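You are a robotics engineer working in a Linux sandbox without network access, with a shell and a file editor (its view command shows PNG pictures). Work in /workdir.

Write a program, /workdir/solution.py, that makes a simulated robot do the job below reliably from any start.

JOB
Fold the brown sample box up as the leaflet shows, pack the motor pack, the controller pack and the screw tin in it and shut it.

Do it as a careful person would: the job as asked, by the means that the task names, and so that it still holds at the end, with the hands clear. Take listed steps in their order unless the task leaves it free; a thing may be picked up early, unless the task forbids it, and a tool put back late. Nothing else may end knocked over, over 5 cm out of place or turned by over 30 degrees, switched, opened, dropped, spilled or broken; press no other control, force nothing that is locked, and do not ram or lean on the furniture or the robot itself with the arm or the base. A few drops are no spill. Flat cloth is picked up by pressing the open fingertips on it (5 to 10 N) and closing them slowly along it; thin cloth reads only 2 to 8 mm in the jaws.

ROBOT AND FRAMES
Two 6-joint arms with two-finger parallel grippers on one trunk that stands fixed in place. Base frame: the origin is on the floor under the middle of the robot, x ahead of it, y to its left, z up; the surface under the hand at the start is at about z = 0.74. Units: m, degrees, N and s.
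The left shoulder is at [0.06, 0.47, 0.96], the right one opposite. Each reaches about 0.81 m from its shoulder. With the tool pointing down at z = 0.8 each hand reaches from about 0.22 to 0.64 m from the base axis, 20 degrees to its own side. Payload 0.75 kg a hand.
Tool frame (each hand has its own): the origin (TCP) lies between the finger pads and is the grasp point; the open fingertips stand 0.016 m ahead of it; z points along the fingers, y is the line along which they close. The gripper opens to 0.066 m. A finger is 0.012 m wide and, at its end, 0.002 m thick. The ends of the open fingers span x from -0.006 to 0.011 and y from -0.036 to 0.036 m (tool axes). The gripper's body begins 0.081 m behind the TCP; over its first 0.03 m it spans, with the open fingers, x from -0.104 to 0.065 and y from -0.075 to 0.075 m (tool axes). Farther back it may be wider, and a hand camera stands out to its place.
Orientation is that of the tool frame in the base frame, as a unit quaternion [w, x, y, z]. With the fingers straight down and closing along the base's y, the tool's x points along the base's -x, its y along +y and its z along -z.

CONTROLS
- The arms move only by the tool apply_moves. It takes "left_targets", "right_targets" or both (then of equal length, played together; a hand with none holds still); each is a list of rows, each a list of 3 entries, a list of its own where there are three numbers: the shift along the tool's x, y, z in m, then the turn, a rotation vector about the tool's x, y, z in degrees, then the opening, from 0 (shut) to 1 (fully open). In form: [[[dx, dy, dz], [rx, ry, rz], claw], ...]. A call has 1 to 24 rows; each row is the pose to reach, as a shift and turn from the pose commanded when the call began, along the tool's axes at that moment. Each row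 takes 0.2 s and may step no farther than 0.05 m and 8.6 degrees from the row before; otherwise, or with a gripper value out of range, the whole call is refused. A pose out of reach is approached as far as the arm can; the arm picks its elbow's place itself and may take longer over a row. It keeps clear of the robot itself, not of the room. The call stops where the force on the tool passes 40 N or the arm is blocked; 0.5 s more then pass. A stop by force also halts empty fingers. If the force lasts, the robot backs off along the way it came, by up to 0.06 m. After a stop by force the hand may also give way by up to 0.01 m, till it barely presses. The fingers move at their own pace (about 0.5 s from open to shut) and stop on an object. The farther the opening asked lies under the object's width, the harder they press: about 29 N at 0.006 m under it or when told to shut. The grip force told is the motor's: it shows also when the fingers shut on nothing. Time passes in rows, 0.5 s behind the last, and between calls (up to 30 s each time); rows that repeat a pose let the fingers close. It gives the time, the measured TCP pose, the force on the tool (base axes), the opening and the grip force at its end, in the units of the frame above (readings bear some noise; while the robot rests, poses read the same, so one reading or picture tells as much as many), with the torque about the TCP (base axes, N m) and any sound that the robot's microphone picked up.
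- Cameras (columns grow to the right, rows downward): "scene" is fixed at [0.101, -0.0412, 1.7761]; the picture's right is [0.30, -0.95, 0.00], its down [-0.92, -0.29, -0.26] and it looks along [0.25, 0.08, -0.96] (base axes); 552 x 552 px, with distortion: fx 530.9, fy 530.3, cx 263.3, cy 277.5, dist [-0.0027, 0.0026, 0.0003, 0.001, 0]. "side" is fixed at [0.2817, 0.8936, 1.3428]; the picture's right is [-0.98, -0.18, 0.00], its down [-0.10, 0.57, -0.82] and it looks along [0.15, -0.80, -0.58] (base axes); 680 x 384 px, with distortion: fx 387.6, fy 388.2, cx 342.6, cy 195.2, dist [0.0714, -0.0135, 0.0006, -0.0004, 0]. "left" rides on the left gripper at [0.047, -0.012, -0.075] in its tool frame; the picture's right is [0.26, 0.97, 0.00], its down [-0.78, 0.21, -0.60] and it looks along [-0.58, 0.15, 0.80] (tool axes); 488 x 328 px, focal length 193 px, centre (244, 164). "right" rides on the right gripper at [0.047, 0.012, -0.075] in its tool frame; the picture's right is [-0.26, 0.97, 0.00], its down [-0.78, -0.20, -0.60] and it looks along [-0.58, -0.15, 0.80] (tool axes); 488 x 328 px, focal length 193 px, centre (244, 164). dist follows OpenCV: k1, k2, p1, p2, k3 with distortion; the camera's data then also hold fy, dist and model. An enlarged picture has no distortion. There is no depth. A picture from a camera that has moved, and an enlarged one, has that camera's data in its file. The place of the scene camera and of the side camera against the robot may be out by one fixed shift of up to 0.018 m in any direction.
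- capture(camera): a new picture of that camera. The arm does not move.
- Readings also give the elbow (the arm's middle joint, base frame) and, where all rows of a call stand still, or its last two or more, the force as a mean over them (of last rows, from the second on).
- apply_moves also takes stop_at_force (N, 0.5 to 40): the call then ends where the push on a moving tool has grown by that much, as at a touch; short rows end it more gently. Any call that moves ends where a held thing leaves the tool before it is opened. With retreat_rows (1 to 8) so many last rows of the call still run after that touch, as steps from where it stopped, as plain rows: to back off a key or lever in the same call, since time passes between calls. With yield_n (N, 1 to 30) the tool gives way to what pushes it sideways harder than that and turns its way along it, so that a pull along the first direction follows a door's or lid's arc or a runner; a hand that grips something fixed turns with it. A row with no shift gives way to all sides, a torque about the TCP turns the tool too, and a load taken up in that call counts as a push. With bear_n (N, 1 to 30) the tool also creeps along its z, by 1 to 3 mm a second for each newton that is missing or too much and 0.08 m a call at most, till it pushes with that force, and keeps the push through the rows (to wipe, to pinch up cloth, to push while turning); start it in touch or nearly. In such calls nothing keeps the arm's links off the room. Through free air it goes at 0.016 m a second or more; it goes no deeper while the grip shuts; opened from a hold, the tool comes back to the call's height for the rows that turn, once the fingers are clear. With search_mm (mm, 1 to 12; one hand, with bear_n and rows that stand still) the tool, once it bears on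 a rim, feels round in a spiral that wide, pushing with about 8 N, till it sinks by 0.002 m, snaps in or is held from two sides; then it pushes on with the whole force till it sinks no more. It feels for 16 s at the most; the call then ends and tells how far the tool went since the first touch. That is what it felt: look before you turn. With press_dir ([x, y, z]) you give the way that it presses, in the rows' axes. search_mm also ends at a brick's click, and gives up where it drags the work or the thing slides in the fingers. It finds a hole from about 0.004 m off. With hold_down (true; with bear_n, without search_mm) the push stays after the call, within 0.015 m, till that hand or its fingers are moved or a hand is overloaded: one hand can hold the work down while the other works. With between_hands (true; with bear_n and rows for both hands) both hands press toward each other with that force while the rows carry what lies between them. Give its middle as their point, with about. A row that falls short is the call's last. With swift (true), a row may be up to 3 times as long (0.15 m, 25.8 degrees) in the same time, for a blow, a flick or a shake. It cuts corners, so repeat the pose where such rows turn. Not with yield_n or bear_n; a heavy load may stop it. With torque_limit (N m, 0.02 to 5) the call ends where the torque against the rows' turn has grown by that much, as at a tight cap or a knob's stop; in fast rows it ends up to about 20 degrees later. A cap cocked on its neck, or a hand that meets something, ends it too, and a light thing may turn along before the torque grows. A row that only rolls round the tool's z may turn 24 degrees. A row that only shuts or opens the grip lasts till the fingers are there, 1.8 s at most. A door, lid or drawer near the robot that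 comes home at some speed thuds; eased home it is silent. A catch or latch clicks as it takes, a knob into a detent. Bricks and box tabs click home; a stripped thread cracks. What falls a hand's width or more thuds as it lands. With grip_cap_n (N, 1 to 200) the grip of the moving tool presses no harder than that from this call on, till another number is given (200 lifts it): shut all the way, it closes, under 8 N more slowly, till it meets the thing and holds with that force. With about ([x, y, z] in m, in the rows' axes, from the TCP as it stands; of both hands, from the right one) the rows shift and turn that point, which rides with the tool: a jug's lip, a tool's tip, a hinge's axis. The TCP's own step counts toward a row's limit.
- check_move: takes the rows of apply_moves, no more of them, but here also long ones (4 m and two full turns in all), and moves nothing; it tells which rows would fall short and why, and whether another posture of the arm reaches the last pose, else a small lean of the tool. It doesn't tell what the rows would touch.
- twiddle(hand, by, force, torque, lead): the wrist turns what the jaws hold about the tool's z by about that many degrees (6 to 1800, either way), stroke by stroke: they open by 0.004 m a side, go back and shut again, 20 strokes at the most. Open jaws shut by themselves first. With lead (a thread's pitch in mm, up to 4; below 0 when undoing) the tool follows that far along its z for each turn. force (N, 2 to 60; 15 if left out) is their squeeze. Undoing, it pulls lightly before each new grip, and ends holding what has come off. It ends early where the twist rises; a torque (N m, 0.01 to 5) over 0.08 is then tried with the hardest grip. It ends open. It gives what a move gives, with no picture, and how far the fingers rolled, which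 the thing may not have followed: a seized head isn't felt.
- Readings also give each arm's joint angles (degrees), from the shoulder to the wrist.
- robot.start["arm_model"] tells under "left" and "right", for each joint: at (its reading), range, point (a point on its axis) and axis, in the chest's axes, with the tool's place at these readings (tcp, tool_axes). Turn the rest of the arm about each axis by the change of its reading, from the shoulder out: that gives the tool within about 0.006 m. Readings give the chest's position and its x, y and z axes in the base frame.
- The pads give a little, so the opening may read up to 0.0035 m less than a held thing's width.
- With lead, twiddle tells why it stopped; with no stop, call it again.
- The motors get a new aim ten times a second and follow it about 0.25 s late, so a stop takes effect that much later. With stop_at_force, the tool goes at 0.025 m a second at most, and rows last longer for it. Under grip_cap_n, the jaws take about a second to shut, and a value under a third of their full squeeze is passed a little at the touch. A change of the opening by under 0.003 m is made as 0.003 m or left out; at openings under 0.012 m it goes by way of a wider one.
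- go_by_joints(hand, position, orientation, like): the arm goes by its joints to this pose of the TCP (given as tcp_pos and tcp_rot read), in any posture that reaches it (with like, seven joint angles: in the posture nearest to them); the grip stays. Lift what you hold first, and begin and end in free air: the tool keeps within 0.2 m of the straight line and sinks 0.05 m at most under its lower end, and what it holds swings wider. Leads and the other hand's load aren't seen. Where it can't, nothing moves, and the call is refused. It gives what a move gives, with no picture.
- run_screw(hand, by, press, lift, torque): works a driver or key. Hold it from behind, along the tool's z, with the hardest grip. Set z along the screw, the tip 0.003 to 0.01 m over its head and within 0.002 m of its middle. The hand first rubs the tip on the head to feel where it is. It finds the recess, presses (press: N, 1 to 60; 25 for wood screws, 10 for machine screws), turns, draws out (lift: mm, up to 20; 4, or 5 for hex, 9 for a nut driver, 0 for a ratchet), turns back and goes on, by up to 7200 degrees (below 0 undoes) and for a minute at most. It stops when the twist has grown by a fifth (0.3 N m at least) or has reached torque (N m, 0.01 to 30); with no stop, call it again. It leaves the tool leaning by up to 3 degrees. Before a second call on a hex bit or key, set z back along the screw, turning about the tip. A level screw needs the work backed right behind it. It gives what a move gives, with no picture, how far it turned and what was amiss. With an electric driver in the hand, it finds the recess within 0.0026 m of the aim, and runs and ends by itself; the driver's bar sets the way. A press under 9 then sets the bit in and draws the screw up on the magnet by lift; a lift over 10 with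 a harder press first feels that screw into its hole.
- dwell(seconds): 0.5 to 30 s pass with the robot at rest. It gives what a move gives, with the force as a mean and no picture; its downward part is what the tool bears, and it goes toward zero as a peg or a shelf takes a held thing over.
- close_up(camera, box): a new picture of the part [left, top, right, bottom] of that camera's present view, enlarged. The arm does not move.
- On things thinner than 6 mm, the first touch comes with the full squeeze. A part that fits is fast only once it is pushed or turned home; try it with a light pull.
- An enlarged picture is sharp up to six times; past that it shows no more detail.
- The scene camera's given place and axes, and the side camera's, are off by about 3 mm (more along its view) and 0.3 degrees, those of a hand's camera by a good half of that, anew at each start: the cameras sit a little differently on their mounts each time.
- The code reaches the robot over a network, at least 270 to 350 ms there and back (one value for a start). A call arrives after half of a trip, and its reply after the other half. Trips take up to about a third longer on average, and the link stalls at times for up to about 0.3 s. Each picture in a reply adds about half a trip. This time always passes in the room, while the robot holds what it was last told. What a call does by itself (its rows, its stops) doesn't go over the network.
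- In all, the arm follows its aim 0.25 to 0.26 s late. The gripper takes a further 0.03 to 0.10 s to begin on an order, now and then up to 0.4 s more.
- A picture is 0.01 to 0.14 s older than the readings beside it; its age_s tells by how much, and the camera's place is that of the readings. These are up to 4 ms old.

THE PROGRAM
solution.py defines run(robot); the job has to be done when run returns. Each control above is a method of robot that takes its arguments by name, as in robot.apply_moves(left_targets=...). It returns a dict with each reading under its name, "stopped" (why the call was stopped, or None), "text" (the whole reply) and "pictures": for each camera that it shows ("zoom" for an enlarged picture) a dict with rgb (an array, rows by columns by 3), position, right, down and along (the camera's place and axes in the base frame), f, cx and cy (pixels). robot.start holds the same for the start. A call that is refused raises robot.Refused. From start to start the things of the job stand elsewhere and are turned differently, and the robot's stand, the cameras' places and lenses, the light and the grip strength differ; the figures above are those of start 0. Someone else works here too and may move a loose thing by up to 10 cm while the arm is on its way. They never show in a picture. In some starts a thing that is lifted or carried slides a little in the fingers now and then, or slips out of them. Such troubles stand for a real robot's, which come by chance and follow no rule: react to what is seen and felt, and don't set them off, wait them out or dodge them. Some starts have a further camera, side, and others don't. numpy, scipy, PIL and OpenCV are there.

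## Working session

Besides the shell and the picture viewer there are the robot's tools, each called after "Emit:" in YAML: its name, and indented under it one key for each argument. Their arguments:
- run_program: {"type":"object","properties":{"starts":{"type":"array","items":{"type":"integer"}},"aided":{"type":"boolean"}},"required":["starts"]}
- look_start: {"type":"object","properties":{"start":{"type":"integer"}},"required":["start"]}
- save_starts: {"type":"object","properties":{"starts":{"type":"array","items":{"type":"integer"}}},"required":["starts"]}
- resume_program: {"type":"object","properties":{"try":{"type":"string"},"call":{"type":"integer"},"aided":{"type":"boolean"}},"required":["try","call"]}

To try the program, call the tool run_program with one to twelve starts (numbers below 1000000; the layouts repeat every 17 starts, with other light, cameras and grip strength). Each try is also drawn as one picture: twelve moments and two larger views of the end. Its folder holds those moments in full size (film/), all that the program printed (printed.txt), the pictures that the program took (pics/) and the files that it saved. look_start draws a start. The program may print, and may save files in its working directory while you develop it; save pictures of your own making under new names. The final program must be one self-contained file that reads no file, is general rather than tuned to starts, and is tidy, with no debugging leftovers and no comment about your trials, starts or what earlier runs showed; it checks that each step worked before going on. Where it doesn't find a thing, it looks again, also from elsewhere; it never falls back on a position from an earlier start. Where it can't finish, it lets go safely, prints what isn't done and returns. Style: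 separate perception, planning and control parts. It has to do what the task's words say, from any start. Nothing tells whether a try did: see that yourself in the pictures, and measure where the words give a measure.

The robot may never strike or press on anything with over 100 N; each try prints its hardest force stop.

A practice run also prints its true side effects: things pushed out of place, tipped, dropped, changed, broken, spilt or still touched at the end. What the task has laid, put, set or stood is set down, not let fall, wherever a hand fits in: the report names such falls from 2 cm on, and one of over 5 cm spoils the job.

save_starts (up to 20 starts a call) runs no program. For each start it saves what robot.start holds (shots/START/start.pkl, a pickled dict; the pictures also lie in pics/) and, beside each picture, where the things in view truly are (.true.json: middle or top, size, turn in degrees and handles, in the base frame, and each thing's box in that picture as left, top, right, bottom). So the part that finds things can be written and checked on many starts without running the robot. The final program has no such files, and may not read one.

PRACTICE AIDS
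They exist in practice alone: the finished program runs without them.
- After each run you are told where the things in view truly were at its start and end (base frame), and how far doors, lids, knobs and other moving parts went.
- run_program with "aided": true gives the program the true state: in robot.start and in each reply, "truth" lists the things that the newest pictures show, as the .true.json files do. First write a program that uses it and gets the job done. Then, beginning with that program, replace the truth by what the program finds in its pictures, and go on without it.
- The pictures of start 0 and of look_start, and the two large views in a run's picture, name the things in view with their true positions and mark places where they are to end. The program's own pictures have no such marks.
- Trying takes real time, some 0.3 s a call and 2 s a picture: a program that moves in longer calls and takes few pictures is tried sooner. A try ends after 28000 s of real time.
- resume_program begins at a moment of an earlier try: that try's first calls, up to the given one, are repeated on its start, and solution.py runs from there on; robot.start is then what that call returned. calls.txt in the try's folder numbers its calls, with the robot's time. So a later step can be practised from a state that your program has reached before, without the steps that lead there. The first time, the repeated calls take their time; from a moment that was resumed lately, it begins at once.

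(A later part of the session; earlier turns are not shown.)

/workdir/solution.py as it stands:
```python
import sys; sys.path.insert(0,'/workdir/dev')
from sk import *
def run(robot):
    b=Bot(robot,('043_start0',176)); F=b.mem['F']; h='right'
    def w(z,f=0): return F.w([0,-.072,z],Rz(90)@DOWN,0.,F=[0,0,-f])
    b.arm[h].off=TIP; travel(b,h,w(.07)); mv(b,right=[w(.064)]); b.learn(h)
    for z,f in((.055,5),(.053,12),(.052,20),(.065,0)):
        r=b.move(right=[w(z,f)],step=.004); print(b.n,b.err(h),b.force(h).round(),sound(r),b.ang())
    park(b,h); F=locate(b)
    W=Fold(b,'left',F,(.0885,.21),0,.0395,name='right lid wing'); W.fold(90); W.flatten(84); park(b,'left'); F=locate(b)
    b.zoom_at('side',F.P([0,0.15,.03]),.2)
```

```bash
cd /workdir; cat dev/sk.py
```

```text
from core import *
from scipy.optimize import least_squares
PIV={'box':(0,0),'left side':(-.0915,0),'right side':(.0915,0),'front wall':(0,-.0765),'back wall':(0,.0765)}
def tframe(b):
    P=[];Q=[]
    for k,v in PIV.items():
        t=b.truth.get(k)
        if t and t['n']==b.n: P.append(v); Q.append((t['centre'] if k=='box' else t['pivot'])[:2])
    P=np.array(P);Q=np.array(Q); y0=b.truth['box']['yaw']
    f=lambda x:np.r_[(P@Rz(x[2])[:2,:2].T+x[:2]-Q).ravel()/.0003,(x[2]-y0)/.3]
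    x=least_squares(f,[*Q[0],y0]).x; return Fr(x[:2],x[2])
def locate(b):
    b.cap('scene'); F=b.mem['F']=tframe(b); b.save(); print(b.n,'frame',F.o[:2].round(4),round(F.yaw,1),b.ang()); return F
def feasible(b,h,wps):
    a=b.arm[h]; keep=a.q
    try:
        a.q=b.best_q(h,wps[0][0],wps[0][1])[2]; r=b.rows(h,wps,.02,6); q=np.array([x[3] for x in r])
        return np.degrees(np.minimum(q-a.K.lim[:,0],a.K.lim[:,1]-q)).min(),np.degrees(np.abs(np.diff(q,axis=0)).sum())
    except Plan as e: return -1,0
    finally: a.q=keep
def up(w,dz,g=None): return (w[0]+[0,0,dz],w[1],w[2] if g is None else g,np.zeros(3))
def travel(b,h,w,clear=.09):
    p,R=b.aim(h); z=.74+clear+.016
    if p[2]<z-.002: b.move(**{h:[(A(p[0],p[1],z),R,None,np.zeros(3))]})
    w=up(w,max(0,z-w[0][2]))
    if getattr(b.arm[h],'dirty',0): b.arm[h].dirty=0; b.jump(h,w)
    else: b.go(h,w,step=.033)
def park(b,h): travel(b,h,PARK[h])
# ---------------------------------------------------------------- items
def grasp_R(az,tilt):
    """closing axis horizontal, hand camera toward azimuth az+180, fingers leaning toward az"""
    return Rz(az)@Ry(-tilt)@DOWN
def pick(b,h,c,az,tilt,width):
    R=grasp_R(az,tilt); z=.005+.007*abs(sd(tilt)); back=A(cd(az),sd(az),0)*np.tan(np.radians(tilt))*(.011-z)
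    w=(A(c[0],c[1],.74+z)+back-R@TIP,R,1.,np.zeros(3)); b.arm[h].off=TIP
    travel(b,h,w); b.move(**{h:[up(w,.035)]}); b.learn(h); b.move(**{h:[w]},step=.01)
    b.move(**{h:[(None,None,0.)]},hold=6,grip_cap_n=14); print(b.n,'pick',b.last[h+'_opening'],b.last[h+'_grasp_force'],b.err(h))
    return w[0]-A(c[0],c[1],.74),R
def place(b,h,held,c,turn,floor=0.,lift=.03,opening=1.):
    d,R=held; w=(A(c[0],c[1],.74+floor)+Rz(turn)@d,Rz(turn)@R,None,np.zeros(3))
    p,R0=b.aim(h); b.move(**{h:[(p+[0,0,lift],R0)]},step=.015); b.move(**{h:[up(w,p[2]+lift-w[0][2])]}); print(b.n,'carry',b.last[h+'_opening'],b.force(h),b.err(h))
    b.move(**{h:[up(w,.01),(w[0],w[1],None,A(0,0,-3))]},step=.008,hold=1); print(b.n,'set',b.force(h),b.err(h))
    b.move(**{h:[(None,None,opening)]},hold=3); b.move(**{h:[up(w,.07)]},step=.015)
# ---------------------------------------------------------------- blank
def drag(b,F,G,at=(0,.03),h='left',f=6):
    best=None
    for roll in(0,90,-90,180):
        path=[Fr(F.o[:2]+(G.o[:2]-F.o[:2])*t,F.yaw+(G.yaw-F.yaw)*t).w([*at,.003],DOWN@Rz(roll),1.,F=[0,0,-f]) for t in np.linspace(0,1,5)]
        if feasible(b,h,path)[0]>3: best=path; break
    b.arm[h].off=TIP; w=best[0]
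    travel(b,h,w); b.move(**{h:[up(w,.012)]}); b.learn(h); b.move(**{h:[up(w,0),w]},step=.004,hold=1)
    b.move(**{h:best[1:]},step=.01,ang=2.5,hold=1); print(b.n,'dragged',b.force(h),b.err(h),b.ang())
    b.move(**{h:[up(best[-1],0),up(best[-1],.008)]},step=.002); b.move(**{h:[up(best[-1],.06)]})
def gap(a,th,phi,L):
    A_=A(-a,.0015+.002*sd(phi)); y=A(cd(phi),sd(phi)); z=A(sd(phi),-cd(phi)); n=A(sd(th),-cd(th)); C=L*A(cd(th),sd(th))+.0015*n
    if th-phi<90 and (C-A_)@z<0: return (C-A_)@y
    return (.0015-n@A_)/(n@y)
def rest(th): return max(0,.555*th-4.7)
class Stop(Exception): pass
class Fold:
    def __init__(s,b,h,F,hinge,az,L,flip=None,roll=44,name=None):
        s.b,s.h,s.F,s.H,s.az,s.L,s.roll,s.name=b,h,F,A(*hinge,0),az,L,roll,name; s.a=.015; s.phi=0; s.k=1.; s.H0=s.H
        opts=[]
        for s.sg in((1,-1) if flip is None else (flip,)):
            opts.append((feasible(b,h,[up(s.w(-3,.066),.09),s.w(-3,.066),s.w(roll,.05),s.w(roll,.01)]),s.sg))
        s.sg=max(opts,key=lambda o:min(o[0][0],15)-o[0][1]*.01)[1]; print('fold flip',s.sg,[round(o[0][0]) for o in opts])
    def R(s,phi): return Rz(s.az)@Ry(-phi)@DOWN@Rz(90*s.sg)
    def w(s,phi,op,claw=None,f=0,dz=0,bias=0):
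        return s.F.w(s.H+Rz(s.az)@A(-s.a,0,dz+.003+.002*max(0,sd(phi))),s.R(phi),(op if claw is None else claw)/.066,A(.002,-s.sg*op/2,.016),F=Rz(s.az)@A(-bias,0,-f*s.k))
    def face(s,phi,r,claw,dx=0):
        return s.F.w(s.H+Rz(s.az)@A(dx-r*sd(phi),0,.0015+r*cd(phi)),s.R(phi),claw/.066,F=[0,0,0])
    def mv(s,wp,**k):
        r=s.b.move(**{s.h:wp},**k)['stopped']
        if r: s.st('stop')
        if r and 'held thing' not in r: raise Stop
    def op(s): return s.b.last[s.h+'_opening']
    def tip(s,side): return Rz(-s.az)@(s.F.tip(s.b,s.h,A(.002,side*s.sg*s.op()/2,.016))-s.H*1000)
    def st(s,*t):
        b=s.b; G=tframe(b); d=Rz(-s.az)@(s.F.R.T@(G.P(s.H0)-s.F.P(s.H)))*1000
        print(b.n,*[round(float(x),4) if isinstance(x,float) else x for x in t],'A',s.tip(-1).round(1),'Bz',s.tip(1)[2].round(1),'op',s.op(),b.last[s.h+'_grasp_force'],(Rz(-s.az)@s.F.R.T@b.force(s.h)).round(),'H',d[0].round(1),'yaw',round(G.yaw-s.F.yaw,1),'TH',b.truth[s.name]['now'])
    def hover(s,phi):
        b=s.b; b.arm[s.h].off=fin(-s.sg); w=s.w(phi,.066)
        travel(b,s.h,w); s.mv([up(w,.008)],step=.02); b.learn(s.h)
    def press(s,phi,f):
        s.mv([s.w(phi,.066,dz=.004),s.w(phi,.066),s.w(phi,.066,f=f)],step=.004); s.phi=phi
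    def release(s,f=9):
        op=s.op(); n=max(3,int((.066-op)/.0045)); p=s.phi; x0=s.tip(-1)[0]
        s.mv([s.w(p,op,f=f)]+[s.w(p*(1-(i-1)/n),op+min(.066-op,max(.004,(.066-op)*i/n)),f=f) for i in range(1,n+1)]+[s.w(0,.066,f=f)],ang=6.5); s.phi=0
        s.H=s.H+Rz(s.az)@A((s.tip(-1)[0]-x0)/1000,0,0); s.st('released'); s.mv([s.w(0,.066),s.w(0,.066,dz=.004)],step=.004)
    def lift(s,f=23,bias=6):
        L=s.L; s.a=min(.066-L-.0055,.018); s.hover(-2); s.press(-2,f); claw=s.a+L-.014
        s.mv([s.w(-2,s.a+L-.001,claw,f)],hold=5,grip_cap_n=8); s.st('pinch')
        op=s.op(); s.shift(op+.0005-L); a=s.a; wp=[s.w(p,op,claw,f) for p in(-2.7,-3.3,-3.3)]+[s.w(-3.1,op,claw,f,bias=bias)]
        for th in np.r_[np.arange(.3,4,.8),np.arange(4.5,10,1.4),np.arange(11,90,2.8)]:
            x,z=a+L*cd(th),L*sd(th)-.003; phi=np.degrees(np.arctan2(z,x))
            if phi>s.roll or th-phi>24: break
            d=np.hypot(x,z)-.001; wp.append(s.w(phi,d,claw,f,bias=bias)); s.phi,top=phi,th
        s.mv(wp,ang=3.2); s.st('lift',top,d,a); ok=s.op()>claw+.002; s.rebase(s.op()+.001,top) if ok else 0; s.release(); return rest(top) if ok else 0
    def shift(s,a):
        s.H=s.H+Rz(s.az)@A(a-s.a,0,0); s.a=a
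    def rebase(s,d,th):
        s.H=s.H+Rz(s.az)@A(s.tip(-1)[0]/1000+s.a,0,0)
    def stick(s,th0,lead,roll):
        L,a=s.L,s.a; hh=L*sd(th0)-.003; path=[]
        for th in np.arange(th0,130,4.):
            x,z=a+L*cd(th),L*sd(th)-.003
            op=np.sqrt(max(x*x+z*z-hh*hh,1e-4)); phi=np.degrees(np.arctan2(z,x)-np.arctan2(hh,op))
            if path and(phi>roll or th-phi>lead): break
            path.append((phi,op,th))
        return path
    def turn(s,th0,goal,f=20,bias=3):
        L=s.L; s.a=min(.026,.066-L*cd(th0)-.006)
        if getattr(s.b.arm[s.h],'dirty',0): s.hover(0)
        s.press(0,f); s.st('press',s.a)
        path=s.stick(th0,58,s.roll); phi,op,th=path[-1]; claw=op-(.003 if th-phi>=50 else .009)
        s.mv([s.w(0,path[0][1],claw,f)]*4+[s.w(p,o,claw,f,bias=bias) for p,o,t in path],ang=4,grip_cap_n=6); s.phi=phi; s.st('turn',phi,op,th)
        if th-phi<50: s.release(); return rest(th)
        a=s.a; op=claw; wp=[]; p0=phi; roll=s.roll+1; top=90+roll+np.degrees(np.arcsin((a*cd(roll)-.0015)/L))
        for t in np.arange(th,125,.5):
            phi=np.clip(t-62,p0,roll); d=gap(a,t,phi,L)
            if op-d>=.0032: op=d
            elif phi-s.phi<4: continue
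            wp.append(s.w(phi,op,f=f,bias=bias)); s.phi=phi
        end=gap(a,top,roll,L); s.phi=roll
        s.mv(wp+[s.w(roll,(op+end)/2,end-.003,f,bias=bias),s.w(roll,end,end-.003,f,bias=bias)],ang=5,hold=4,grip_cap_n=16); s.st('over',end,top)
        s.release(); return 90
    def flatten(s,th0,f=20,bias=3,low=5):
        L=s.L; s.a=a=L+.005; phi=22; s.mv([s.w(phi,.066,dz=.006)]); s.press(phi,f); s.st('press')
        s.mv([s.w(phi,o,f=f,bias=bias) for o in np.linspace(.0625,.028,9)]+[s.w(p,.028,f=f) for p in np.linspace(phi,low,6)],hold=2,grip_cap_n=20); s.st('flat')
        s.mv([s.w(phi,.028,f=9)],ang=5); s.phi=phi
        s.mv([s.w(phi,o,f=9) for o in np.linspace(.033,.066,7)]+[s.w(phi,.066),s.w(phi,.066,dz=.004)]); s.st('released')
    def fold(s,goal):
        th=s.lift()
        for _ in range(3):
            if 0<th<90: th=s.turn(th,goal)
def mv(b,**k):
    if b.move(**k)['stopped']: raise Stop
def ear_grip(b,h,F,sx,sy,goal=125,dwell=0,r=.036,press=0):
    Hh=A(sx*.0915,sy*.0735,0); sgn=sx*sy
    def w(t,flip,z=.02,claw=0.,dx=0):
        Q=Rz(sgn*t); return F.w(Hh+Q@A(sx*dx,sy*r,z),Q@DOWN@Rz(flip),claw/.066,F=[0,0,-press*np.clip((t-40)/30,0,1)*(claw==0)])
    sc={f:feasible(b,h,[w(0,f,.1),w(0,f)]+[w(t,f) for t in np.linspace(0,goal,8)]) for f in(90,-90)}; f=max(sc,key=lambda f:sc[f][0]); print(sc)
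    b.arm[h].off=TIP; travel(b,h,w(0,f,claw=.045,dx=.008)); mv(b,**{h:[w(0,f,.06,.045,.008)]}); b.learn(h)
    mv(b,**{h:[w(0,f,.02,.045,.008),w(0,f,claw=.012,dx=.002),w(0,f,claw=.012)]},hold=1,grip_cap_n=200); mv(b,**{h:[w(0,f)]},grip_cap_n=12); print(b.n,'grip',b.last[h+'_opening'],b.ang())
    mv(b,**{h:[w(t,f) for t in np.linspace(0,goal,21)]},hold=dwell*5); print(b.n,'turned',b.last[h+'_opening'],b.last[h+'_wrist_torque'],b.ang())
    mv(b,**{h:[w(t,f) for t in np.linspace(goal,70,10)]+[w(70,f,claw=.02)]*2+[w(70,f,.08,claw=.02)]}); print(b.n,'left',b.ang())

def carry(b,h,F,G,sx,Y=0.):
    def w(F,flip,z=.02,claw=0.,dx=0): return F.w([sx*(.0915+dx),Y,z],DOWN@Rz(flip),claw/.066,F=[0,0,0])
    Fs=[Fr(F.o[:2]+(G.o[:2]-F.o[:2])*t,F.yaw+(G.yaw-F.yaw)*t) for t in np.linspace(0,1,6)]
    sc={f:feasible(b,h,[w(F,f,.1)]+[w(H,f) for H in Fs]) for f in(90,-90)}; f=max(sc,key=lambda f:sc[f][0])
    b.arm[h].off=TIP; travel(b,h,w(F,f,claw=.045,dx=.006)); mv(b,**{h:[w(F,f,.06,.045,.006)]}); b.learn(h)
    mv(b,**{h:[w(F,f,.02,.045,.006),w(F,f,claw=.012,dx=.002),w(F,f,claw=.012)]},hold=1,grip_cap_n=200); mv(b,**{h:[w(F,f)]},grip_cap_n=14)
    mv(b,**{h:[w(H,f) for H in Fs]},step=.015,ang=3,hold=1)
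    mv(b,**{h:[w(G,f,claw=.03,dx=.005)]*3+[w(G,f,.08,.03,.005)]})
def sound(r): return [l for l in r['text'].split('\n') if not l.startswith(('left','right','chest','clock'))]
def anchor(b,h,F,p,R,f=18):
    b.arm[h].off=TIP; w=F.w([*p,.003+.003],R,0.)
    travel(b,h,w); mv(b,**{h:[up(w,.012)]}); b.learn(h); mv(b,**{h:[up(w,0),(*w[:3],A(0,0,-f))]},step=.005); print(b.n,'anchor',b.force(h),b.err(h))
def chain(fw,top,r=36):
    u=lambda a:A(-cd(a),sd(a)); out=lambda a:A(-sd(a),-cd(a))*1.5
    B=A(0,1.5)+49.5*u(fw)+7*u(fw+top*(.25+.25*(top/180)**2))+r*u(fw+top)+out(fw+top)
    return B,lambda s:A(0,1.5)+s*u(fw)+out(fw)
def grip_side(b,h,F,sx,Y=.03,tilt=25,f=10,cap=25):
    def w(flip,z=.016,claw=0.,dx=0,f=0): return F.w([sx*(.0915+dx),Y,z],Rx(-tilt if h=='left' else tilt)@DOWN@Rz(flip),claw/.066,F=[0,0,-f])
    sc={k:feasible(b,h,[w(k,.1),w(k)])[0] for k in(90,-90)}; k=max(sc,key=lambda k:min(sc[k],10)-3*(w(k)[1][1,0]*(1 if h=='left' else -1)>0)); print(sc,k)
    b.arm[h].off=TIP; travel(b,h,w(k,claw=.045,dx=.007)); mv(b,**{h:[w(k,.06,.045,.007)]}); b.learn(h)
    mv(b,**{h:[w(k,claw=.045,dx=.007),w(k,claw=.012,dx=.001),w(k,claw=.012)]},hold=1,grip_cap_n=200); mv(b,**{h:[w(k)]},grip_cap_n=cap)
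    mv(b,**{h:[w(k,f=f)]}); print(b.n,'side held',b.last[h+'_opening'],b.err(h),b.force(h),b.ang())
def let_go(b,h,claw=.03):
    p,R=b.aim(h); b.move(**{h:[(p,R,None,np.zeros(3))]+[(p,R,claw/.066)]*3+[(p+[0,0,.08],R)]})
def front(b,F,h='right',T=45,X=-.03):
    def w(y,z,t,op,flip,claw=None):
        R=Rx(t)@DOWN@Rz(flip); sg=1 if flip==0 else -1
        return F.w([X,y/1000-.0765,z/1000],R,(op if claw is None else claw)/66,A(.002,sg*op/2000,.016),F=[0,0,0])
    def pinch(fw,top,s,fl,claw=None):
        B,wall=chain(fw,top); d=B-wall(s); return w(*B,np.degrees(np.arctan2(d[1],d[0])),np.hypot(*d),fl,claw)
    def path(fl):
        return [[w(-115,14,T,0,fl)],[w(-113,2.5,T,0,fl),w(-99,2.5,T,0,fl),w(-94,20,T,0,fl),w(-85,36,T,0,fl),w(-64,62,T,0,fl),w(-38,82,T,0,fl)],
          [w(-12,90,T,30,fl),w(*chain(88,30,38)[0],T,60,fl)],[w(*chain(90,45,38)[0],T,60,fl),w(*chain(90,60,38)[0],T,60,fl)],[w(*chain(90,75,37)[0],T,60,fl),pinch(88,92,18,fl)],[pinch(88,107,18,fl),pinch(88,122,18,fl)],[pinch(88,137,18,fl)],[pinch(88,152,18,fl)],[pinch(89,166,17,fl)],[pinch(90,180,14,fl,claw=4)]]
    sc={f:feasible(b,h,sum(path(f),[])) for f in(0,180)}; fl=max(sc,key=lambda f:sc[f][0]); print(sc)
    b.arm[h].off=TIP; P=path(fl); travel(b,h,P[0][0])
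    for i,seg in enumerate(P):
        last=i==len(P)-1
        r=b.move(**{h:seg},step=.006,ang=4,hold=3*last,grip_cap_n=25 if last else 200)
        if i==0: b.learn(h)
        e=b.err(h); print(b.n,i,e,b.force(h).round(),b.last[h+'_opening'],sound(r),b.ang())
        if r['stopped'] or np.abs(e).max()>12: break
    p,R=b.aim(h); b.move(**{h:[(p,R,.4)]*3+[(p+[0,-.005,.09],R,.4)]}); print(b.ang())
SH={'left':A(.06,.47,.96),'right':A(.06,-.47,.96)}
def other(h): return 'left' if h=='right' else 'right'
def lean(h,p,t):
    d=np.array(p)-SH[h]; az=np.degrees(np.arctan2(d[1],d[0])); return Rz(az)@Ry(-t)@Rz(-az),az
def hold(b,h,F,p,f=16,tilt=20):
    L,az=lean(h,F.P([*p,0]),tilt); anchor(b,h,F,p,F.R.T@L@Rz(az)@DOWN,f)
def unhold(b,h):
    p,R=b.aim(h); b.move(**{h:[(p,R,None,np.zeros(3)),(p+[0,0,.01],R)]},step=.005); b.move(**{h:[(p+[0,0,.1],R)]})
def ear_path(h,F,sx,sy,goal,flip,tilt,r=.036,op=.009):
    Hh=A(sx*.0915,sy*.0735,0); L=F.R.T@lean(h,F.P(Hh),tilt)[0]@F.R
    def w(t,z=.014,claw=op,dx=0):
        Q=Rz(sx*sy*t); return F.w(Hh+Q@A(sx*(dx+.0015-op/2),sy*r,z),L@Q@DOWN@Rz(flip),claw/.066,F=[0,0,0])
    return [w(0,.06,.045,.011)],[w(0,claw=.045,dx=.011),w(0,claw=.022,dx=.007),w(0)]+[w(t) for t in np.linspace(0,goal,25)],[w(t) for t in np.linspace(goal,85,11)]+[w(80,claw=.02)]*2+[w(80,.07,claw=.02)]
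def ear(b,h,F,sx,sy,goal=150):
    for tilt in(0,8,15):
        sc={f:feasible(b,h,sum(ear_path(h,F,sx,sy,goal,f,tilt),[]))[0] for f in(90,-90)}; f=max(sc,key=sc.get)
        if sc[f]>3: break
    print('ear',tilt,sc); P=ear_path(h,F,sx,sy,goal,f,tilt)
    b.arm[h].off=TIP; travel(b,h,P[0][0],.07); mv(b,**{h:P[0]}); b.learn(h)
    mv(b,**{h:P[1]},ang=6.5,grip_cap_n=200); print(b.n,'turned',b.err(h),b.ang()); mv(b,**{h:P[2]},ang=6.6); print(b.n,'left',b.ang())
def roll_path(F,sx,fl,T=45,X0=0,XB=64):
    sg=1 if fl==0 else -1
    def w(B,t,rho,op,claw=None,f=(0,0,0)):
        R=Rx(t)@Rz(sx*rho)@DOWN@Rz(fl); low=-np.sign(R[2,0]) if rho>0 else 0
        return F.w([sx*B[0]/1000,B[1]/1000-.0765,B[2]/1000],R,(op if claw is None else claw)/66,A(.002+low*.005*min(1,rho/20),sg*op/2000,.016),F=f)
    def ab(B,Q,claw=None,f=(0,0,0)):
        d=A(*B)-Q; D=np.hypot(d[1],d[2]); return w(B,np.degrees(np.arctan2(d[2],d[1])),np.degrees(np.arctan2(-d[0],D)),min(66,np.linalg.norm(d)),claw,f)
    c=lambda fw,top,r=36,X=XB:(X,*chain(fw,top,r)[0])
    def side(top,X,dy,dz,f,fw=89):
        B=c(fw,top); return ab(B,A(X,B[1]-dy,B[2]-dz),f=f)
    def pinch(fw,top,s,f=(0,0,0),claw=None): return ab(c(fw,top),A(XB,*chain(fw,top)[1](s)),claw,f)
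    B=c(86,147)
    return [[w((X0,-115,14),T,0,0)],
      [w((X0,y,z),T,0,0) for y,z in((-113,2.5),(-99,2.5),(-94,20),(-85,36),(-64,62),(-38,82))],
      [w((X0+25,-12,90),T,20,20),w(c(88,30,38),T,50,60)],
      [side(45,116,24,27,(0,1,-1)),side(60,116,24,29,(0,1,-2)),side(70,114,24,29,(0,1,-2))],
      [side(72,X,24,29,(0,1,-2)) for X in(108,102,96,91)],
      [side(90,91,24,29,(-sx,0,-3)),side(110,91,24,27,(-sx,0,-3))],
      [side(130,91,21,21,(-sx,0,-3),88),side(147,91,18,16,(-sx,-1,-3),86)],
      [ab(B,A(*Q),f=(0,-2,-3)) for Q in((99,8,10),(101,-4,9),(99,-14,9),(85,-16,9),(XB,-14,12))],
      [pinch(88,152,16,(0,0,-2))],[pinch(89,166,16,(0,0,-1))],[pinch(90,180,14,claw=4)]]
def front(b,F,sx=1,h='right'):
    sc={f:feasible(b,h,sum(roll_path(F,sx,f),[])) for f in(0,180)}; fl=max(sc,key=lambda f:sc[f][0]); print(sc)
    b.arm[h].off=TIP; P=roll_path(F,sx,fl); travel(b,h,P[0][0])
    for i,seg in enumerate(P):
        last=i==len(P)-1
        r=b.move(**{h:seg},step=.006,ang=4,hold=3*last,grip_cap_n=25 if last else 200)
        if i==0: b.learn(h)
        e=b.err(h); print(b.n,i,e,b.force(h).round(),b.last[h+'_opening'],sound(r),' '.join(x for x in b.ang().split() if 'BE' not in x))
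        if r['stopped'] or np.abs(e).max()>14: break
    b.zoom_at('side',F.P([0.05,-.06,.03]),.08)
    p,R=b.aim(h); b.move(**{h:[(p,R,.4)]*3+[(p+[0,-.005,.09],R,.4)]}); print(b.ang())
```

```bash
cd /workdir; ls runs/043_start0 runs/043_start0/pics runs/043_start0/film | head -80; cat runs/043_start0/printed.txt; cat runs/044_start0/printed.txt | cut -c1-400; ls v; cat dev/mont.py dev/dry.py dev/outline.py dev/vis.py tools_truth.py
```

```text
runs/043_start0:
calls.txt
cams.pkl
film
film.png
pics
printed.txt
solution.py
state.pkl

runs/043_start0/film:
00_371s.png
01_371s.png
02_393s.png
03_393s.png
04_393s.png
05_416s.png
06_416s.png
07_427s.png
08_427s.png
09_427s.png
10_428s.png
11_428s.png

runs/043_start0/pics:
214_zoom.json
214_zoom.png
221_scene.json
221_scene.png
222_zoom.json
222_zoom.png
STOP 165 stopped in row 7 (right hand): the held thing left the tool; the commanded pose is now the measured one
165 [ 0. -0. -0.] [2. 2. 3.] 0.0266 3.0 [] box [0.389, 0.0, 0.742] -3.0 t0 FW=89 IW=56 LBE=77 LFE=90 LS=90 RBE=75 RFE=90 RS=90 WT=97
166 [ 6.1  2.9 13.1] [ 6.  5. -5.] 0.017 14.1 [] box [0.391, 0.002, 0.746] -1.0 t3 BW=1 FW=89 IW=82 LBE=77 LFE=90 LS=92 RBE=75 RFE=90 RS=89 WT=83
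167 [ 6.1  2.9 13.7] [ 6.  5. -3.] 0.0115 22.0 [] box [0.391, 0.002, 0.747] -1.0 t3 BW=1 FW=89 IW=103 LBE=77 LFE=90 Lw=1 LS=92 RBE=75 RFE=90 RS=89 WT=71
168 [ 5.5  3.7 13.8] [ 5.  6. -3.] 0.0111 20.2 [] box [0.391, 0.002, 0.747] -2.0 t3 BW=1 FW=90 IW=105 LBE=77 LFE=90 Lw=1 LS=92 RBE=75 RFE=90 RS=89 WT=70
angles: [53.9, 34.9, 0.0, 103.0, 36.9, 26.7, 114.4]
left_elbow: [0.1899, 0.292, 1.172]
right_tcp_pos: [0.4558, -0.0706, 0.785]
right_tcp_rot: [0.028, 0.02, 0.999, 0.027]
right_wrist_force: [5.1, 5.6, -2.5]
right_mean force: [5.46, 5.55, -2.88]
right_wrist_torque: [-0.16, -0.01, -0.13]
right_opening: 0.0111
right_grasp_force: 20.2
right_joint angles: [45.3, 51.1, 0.0, 62.0, -0.1, 62.5, 47.6]
right_elbow: [0.2507, -0.2771, 1.1019]
right joints allow a turn about the tool's z of: [120.0, -220.0]
chest position: [0.0, -0.0001, 0.9601]
chest axes: [[1.0, 0.0, 0.0], [0.0, 1.0, 0.0], [0.0, 0.0, 1.0]]
box [0.39, 0.001, 0.742] -2.0 t0 FW=90 IW=105 LBE=77 LFE=90 Lw=1 LS=89 RBE=75 RFE=90 RS=88 WT=70
175 frame [ 0.3911 -0.0009] -1.8 box [0.391, -0.001, 0.742] -2.0 t0 FW=90 IW=105 LBE=77? LFE=90 Lw=1 LS=89 RBE=75? RFE=90 RS=88 WT=70
179 [-0.9 -2.2 -1.9] [-2. -3.  8.] [] box [0.391, -0.001, 0.741] -2.0 t0 FW=90 IW=104 LBE=77 LFE=90 Lw=1 LS=89 RBE=75 RFE=90? RS=88 WT=70
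180 [-0.8 -2.2 -0.2] [-1. -1. 21.] [] box [0.391, -0.001, 0.741] -2.0 t0 FW=89 IW=104 LBE=77 LFE=90 Lw=1 LS=88 RBE=75 RFE=90? RS=88 WT=71
181 [-0.7 -2.2  0.8] [ 1.  1. 30.] [] box [0.391, -0.001, 0.741] -2.0 t0 FW=89 IW=103 LBE=77 LFE=90 Lw=1 LS=88 RBE=75 RFE=90? RS=88 WT=72
182 [ 0.5 -0.6  1. ] [ 1.  0. -1.] [] box [0.391, -0.001, 0.742] -2.0 t0 FW=89 IW=103 LBE=77 LFE=90 Lw=1 LS=88 RBE=75 RFE=90? RS=88 WT=71
185 frame [ 0.3911 -0.0009] -1.8 box [0.391, -0.001, 0.742] -2.0 t0 FW=89 IW=103 LBE=77 LFE=90 Lw=1 LS=88 RBE=75? RFE=90? RS=88 WT=71
fold flip 1 [20, -1]
189 pinch A [-17.   -5.3   3.7] Bz 2.5 op 0.057 5.1 [ 7. -4. 16.] H -0.4 yaw -0.0 TH 0.6
191 lift 64.2 0.0469 0.018 A [-24.8  -1.7   3.7] Bz 36.3 op 0.0485 5.2 [ 2.  1. 30.] H -8.1 yaw 0.6 TH 61.2
192 released A [-18.   -2.9   3.6] Bz 3.4 op 0.0648 0.1 [-4.  3. 11.] H -2.7 yaw 0.9 TH 29.1
194 press 0.026 A [-25.5  -5.8   3.3] Bz 3.3 op 0.0644 0.0 [ 5. -2. 25.] H -2.7 yaw 0.9 TH 29.1
195 turn 30.2693 0.0427 86.931 A [-31.   -2.9   3.7] Bz 24.5 op 0.0418 1.6 [ 4. -2. 14.] H -7.8 yaw 0.9 TH 83.0
196 over 0.0083 160.3066 A [-27.5  -1.4   4.5] Bz 9.5 op 0.007 21.0 [ 6. -2. 21.] H -8.0 yaw 1.0 TH 152.5
197 released A [-27.5  -3.5   3.4] Bz 2.4 op 0.0659 0.0 [-7.  3. 12.] H -7.5 yaw 0.9 TH 82.7
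200 press A [-45.1  -2.1   3.6] Bz 27.4 op 0.0644 0.1 [ 3. -1. 25.] H -6.6 yaw 0.8 TH 82.7
201 flat A [-46.8  -1.2   3.8] Bz 6.0 op 0.0278 0.0 [-8.  5. 26.] H -8.4 yaw 0.8 TH 160.2
203 released A [-43.2  -3.3  10.4] Bz 34.9 op 0.0659 0.0 [ 0. -1. -3.] H -9.5 yaw 0.9 TH 88.8
206 frame [0.3748 0.0034] -0.9 box [0.375, 0.003, 0.742] -1.0 t0 FW=50 IW=56 LBE=77? LFE=81 Lw=1 LS=80 RBE=75? RFE=90? Rw=89 RS=81 WT=52
leaf.png
m.png
scenes0.png
scenes12.png
scenes6.png
import sys,glob
from PIL import Image, ImageDraw
def mont(fs,out,cols=4,w=480):
    ims=[Image.open(f).convert('RGB') for f in fs]
    ims=[im.resize((w,int(im.height*w/im.width)),Image.LANCZOS) for im in ims]
    rows=[ims[i:i+cols] for i in range(0,len(ims),cols)]
    H=sum(max(i.height for i in r) for r in rows)
    W=Image.new('RGB',(w*min(cols,len(ims)),H)); y=0;k=0
    for r in rows:
        for j,im in enumerate(r):
            W.paste(im,(j*w,y)); ImageDraw.Draw(W).text((j*w+3,y+3),fs[k].split('/')[-1][:-4],fill=(255,0,0)); k+=1
        y+=max(i.height for i in r)
    W.save(out)
if __name__=='__main__':
    run=sys.argv[1]
    d=sorted(glob.glob('/workdir/runs/*'))[-1] if run=='-' else glob.glob(f'/workdir/runs/{run}*')[0]
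    sel=sys.argv[2] if len(sys.argv)>2 else ':'
    fs=[f for f in sorted(glob.glob(d+'/pics/*.png')) if not f.split('/')[-1].startswith('000')]
    if ':' in sel: fs=eval('fs[%s]'%sel)
    else: fs=[fs[int(i)] for i in sel.split(',')]
    print(d,len(fs))
    mont(fs,'/workdir/v/m.png',int(sys.argv[3]) if len(sys.argv)>3 else 4,int(sys.argv[4]) if len(sys.argv)>4 else 400)
# dry run: checks reach of a scripted experiment without the simulator
import sys,os,pickle,runpy,io,contextlib; sys.path.insert(0,'/workdir/dev')
import core; from core import *
class Fake:
    def __init__(s,i): 
        s.start=pickle.load(open(f'/workdir/shots/{i}/start.pkl','rb'))
        import json; s.start['truth']=json.load(open(f'/workdir/shots/{i}/pics/000_scene.true.json'))['things']
def call(s,name,**k):
    s.n+=1
    for t in s.truth.values(): t['n']=s.n
    return {'stopped':None,'text':'','pictures':{c:None for c in('left','right','scene','side','zoom')}}
Bot.call=call; Bot.save=lambda s:None
Bot.read=lambda s,h:s.arm[h].K.fk(s.arm[h].q)[:2]; Bot.joints=lambda s,h:s.arm[h].q
core.calibrate=lambda b,F,v:F
import sk
_d=sk.drag
def drag(b,F,G,**k):
    _d(b,F,G,**k); b.mem['F']=G
sk.tframe=lambda b:b.mem["F"]; sk.drag=drag; sk.locate=lambda b:b.mem['F']
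_m=Bot.move
def move(s,**k):
    r=_m(s,**k)
    for h in HANDS: s.last[h+'_opening']=s.arm[h].grip*.066+(.013 if k.get('grip_cap_n')==6 or k.get('ang')==3.2 else 0)
    return r
Bot.move=move
os.makedirs('/tmp/dry',exist_ok=True); os.chdir('/tmp/dry')
out=io.StringIO()
try:
    with contextlib.redirect_stdout(sys.stdout if '-v' in sys.argv else out): runpy.run_path('/workdir/solution.py')['run'](Fake(int(sys.argv[1]) if len(sys.argv)>1 else 0))
    print('dry ok')
except Exception as e:
    import traceback; tb=traceback.extract_tb(e.__traceback__); print([(t.filename.split('/')[-1],t.lineno) for t in tb[3:]],repr(e)); print(out.getvalue()[-300:])
import numpy as np, cv2
from scipy.spatial.transform import Rotation as Rot
from scipy.optimize import least_squares
from vis import proj
H=[(0,-.179),(.033,-.179),(.035,-.1823),(.066,-.1823),(.068,-.179),(.0863,-.179),(.089,-.1263),(.093,-.1263),(.0943,-.1263),(.0943,-.133),(.129,-.133),(.139,-.1132),(.139,-.0735),(.1408,-.0735),(.1408,.0735),(.139,.0735),(.139,.1095),(.129,.129),(.0945,.129),(.0945,.133),(.103,.139),(.111,.148),(.120,.161),(.128,.1765),(.128,.246),(.0875,.262),(.0875,.2684),(.082,.2684),(.071,.309),(0,.309)]
OUT=np.array(H[1:-1]+[(-x,y) for x,y in H[-2:0:-1]])
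def samples(poly,step=.004,minlen=.009):
    P=[];N=[]
    for a,b in zip(poly,np.roll(poly,-1,0)):
        L=np.linalg.norm(b-a)
        if L<minlen: continue
        n=max(1,int((L-.004)/step)); t=(b-a)/L
        for s in np.linspace(.003,L-.003,n): P.append(a+t*s); N.append((t[1],-t[0]))
    return np.array(P),np.array(N)
SP,SN=samples(OUT)
def card(rgb):
    f=cv2.GaussianBlur(rgb.astype(np.float32),(0,0),.7); s=f.sum(2)+20
    return (f[...,0]-f[...,2])/s, s/3
def moved(c,x):
    d=dict(c); R=Rot.from_rotvec(x[3:]).as_matrix()
    d['position']=c['position']+x[:3]
    for k in('right','down','along'): d[k]=R@c[k]
    return d
def samp(im,uv): 
    uv=(uv-.5).astype(np.float32); return cv2.remap(im,uv[...,0],uv[...,1],cv2.INTER_LINEAR,borderValue=0)
def edges(c,P,N,reach,K,V):
    ok=((P-c['position'])@c['along'])>.04
    uv=proj(c,P); T=np.cross(N,[0,0,1]); t=proj(c,P+T*.001)-uv; t/=np.linalg.norm(t,axis=1)[:,None]
    n=np.stack([-t[:,1],t[:,0]],1); n*=np.sign(((proj(c,P+N*.001)-uv)*n).sum(1))[:,None]
    h,w=K.shape; ok&=(uv[:,0]>4)&(uv[:,0]<w-4)&(uv[:,1]>4)&(uv[:,1]<h-4)
    s=np.arange(-reach-3,reach+3.01,.5); G=uv[:,None]+s[None,:,None]*n[:,None]
    k=samp(K,G); v=samp(V,G)
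    d=k[:,:-4]-k[:,4:]; d=d[:,4:-4]; s=s[6:-6]
    vv=np.minimum(v[:,:-12],v[:,12:]); d=np.where((vv>55)&(k[:,:-12]>.09)&(k[:,12:]<.09),d,0)
    i=np.clip(d.argmax(1),1,d.shape[1]-2); r=np.arange(len(i)); a,b,e=d[r,i-1],d[r,i],d[r,i+1]
    off=s[i]+.5*np.clip(.5*(a-e)/np.minimum(a-2*b+e,-1e-6),-1,1)
    ok&=b>.04
    return ok,uv+n*off[:,None],n
def fit_cam(c,o,Rb):
    K,V=card(c['rgb']); x=np.zeros(6)
    N=np.c_[SN,np.zeros(len(SN))]@Rb.T; P=o+np.c_[SP,np.zeros(len(SP))]@Rb.T
    P[:,2]=np.where(((c['position']-P)*N).sum(1)>0,.7405,.743)
    for reach in(22,14,8,4,3,2):
        ok,m,n=edges(moved(c,x),P,N,reach,K,V)
        if ok.sum()<12: return None
        f=lambda x:np.r_[((proj(moved(c,x),P[ok])-m[ok])*n[ok]).sum(1),x[:3]/.02*reach/4,x[3:]/.1*reach/4]
        r=least_squares(f,x,loss='cauchy',f_scale=reach/5,x_scale=[.01]*3+[.05]*3); x=r.x
    res=r.fun[:-6]; C=np.linalg.inv(r.jac.T@r.jac)*.3**2
    return x,C,ok.sum(),np.median(np.abs(res)),P,m[ok],(P[ok],m[ok],n[ok])
import numpy as np, cv2, json
from PIL import Image
def load(f):
    c=json.load(open(f[:-4]+'.json')); c={k:(np.array(v) if isinstance(v,list) else v) for k,v in c.items()}
    c['rgb']=np.array(Image.open(f).convert('RGB')); return c
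def proj(c,P):
    d=np.asarray(P,float)-c['position']; z=d@c['along']; x=(d@c['right'])/z; y=(d@c['down'])/z
    if 'dist' in c:
        k1,k2,p1,p2,k3=c['dist']; r=x*x+y*y; g=1+r*(k1+r*(k2+r*k3))
        x,y=x*g+2*p1*x*y+p2*(r+2*x*x),y*g+p1*(r+2*y*y)+2*p2*x*y
    return np.stack([c['cx']+c['f']*x,c['cy']+c.get('fy',c['f'])*y],-1)
def rect(c,o,ex,ey,xr,yr,res):
    xs=np.arange(xr[0],xr[1],res); ys=np.arange(yr[1],yr[0],-res)
    P=o+xs[None,:,None]*ex+ys[:,None,None]*ey
    uv=proj(c,P).astype(np.float32)-0.5
    return cv2.remap(c['rgb'],uv[...,0],uv[...,1],cv2.INTER_CUBIC)
import json,glob,pickle,numpy as np
def truth(i):
    T={}
    for f in glob.glob(f'shots/{i}/pics/*.true.json'):
        for t in json.load(open(f))['things']: T[t['name']]=t
    return T
if __name__=='__main__':
    for i in range(17):
        T=truth(i); s=pickle.load(open(f'shots/{i}/start.pkl','rb'))
        b=T['brown sample box']
        print(i,b['centre'],b['size'],b['yaw'],'|',*[ (n[:5],T[n]['centre'][:2],T[n]['size'],T[n]['yaw']) if n in T else None for n in('motor pack','controller pack','screw tin')], 'side' in s['pictures'], s['pictures']['scene']['position'], round(s['pictures']['scene']['f']), s['arm_model']['left']['point'][1], s['chest position'])
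    T=truth(4)
    for i in (4,2):
      T=truth(i)
      b=T['brown sample box']; c=np.array(b['centre']); y=np.radians(b['yaw'])
      R=np.array([[np.cos(y),-np.sin(y),0],[np.sin(y),np.cos(y),0],[0,0,1]])
      for n,t in T.items():
        if 'pivot' in t:
            print(n[17:],np.round((np.array(t['centre'])-c)@R,4),'piv',np.round((np.array(t['pivot'])-c)@R,4),'ax',np.round(np.array(t['axis'])@R,2),'h',[np.round((np.array(h)-c)@R,4) for h in t.get('handles',[])],t['shut_open'])
        else: print(t)
```

View /workdir/start0/pics/000_scene.png

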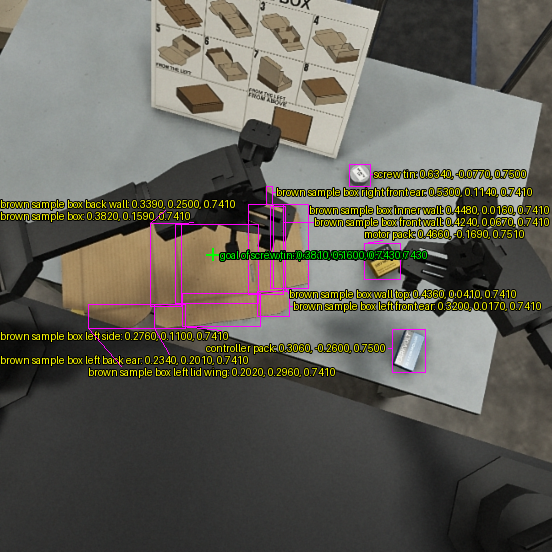

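```bash
cd /workdir; python3 dev/mont.py 043 : 3 600; cat runs/043_start0/solution.py
```

```text
/workdir/runs/043_start0 3
import sys; sys.path.insert(0,'/workdir/dev')
from sk import *
def run(robot):
    b=Bot(robot,('042_start0',164)); F=b.mem['F']; h='right'
    def w(y,z,t,op,claw=None,f=(0,0,0)): return F.w([.064,y/1000-.0765,z/1000],Rx(t)@DOWN,(op if claw is None else claw)/66,A(.002,op/2000,.016),F=f)
    for seg,k in(([w(25,17,5,28),w(22,14,-5,26)],{}),([w(17,15,-1,20,14)],{}),([w(12,16,3,14,6)],{}),([w(8.5,16,3,10,0)],dict(hold=3))):
        r=b.move(right=seg,step=.004,ang=3,**k); print(b.n,b.err(h),b.force(h).round(),b.last[h+'_opening'],b.last[h+'_grasp_force'],sound(r),b.ang())
    print(r['text'][-600:])
    b.zoom_at('side',F.P([0.05,-.06,.03]),.08)
    p,R=b.aim(h); b.move(**{h:[(p,R,.4)]*3+[(p+[0,0,.09],R,.4)]}); print(b.ang())
    let_go(b,'left'); park(b,'left'); park(b,'right'); F=locate(b)
    b.zoom_at('scene',F.P([0,0,.03]),.15)
```

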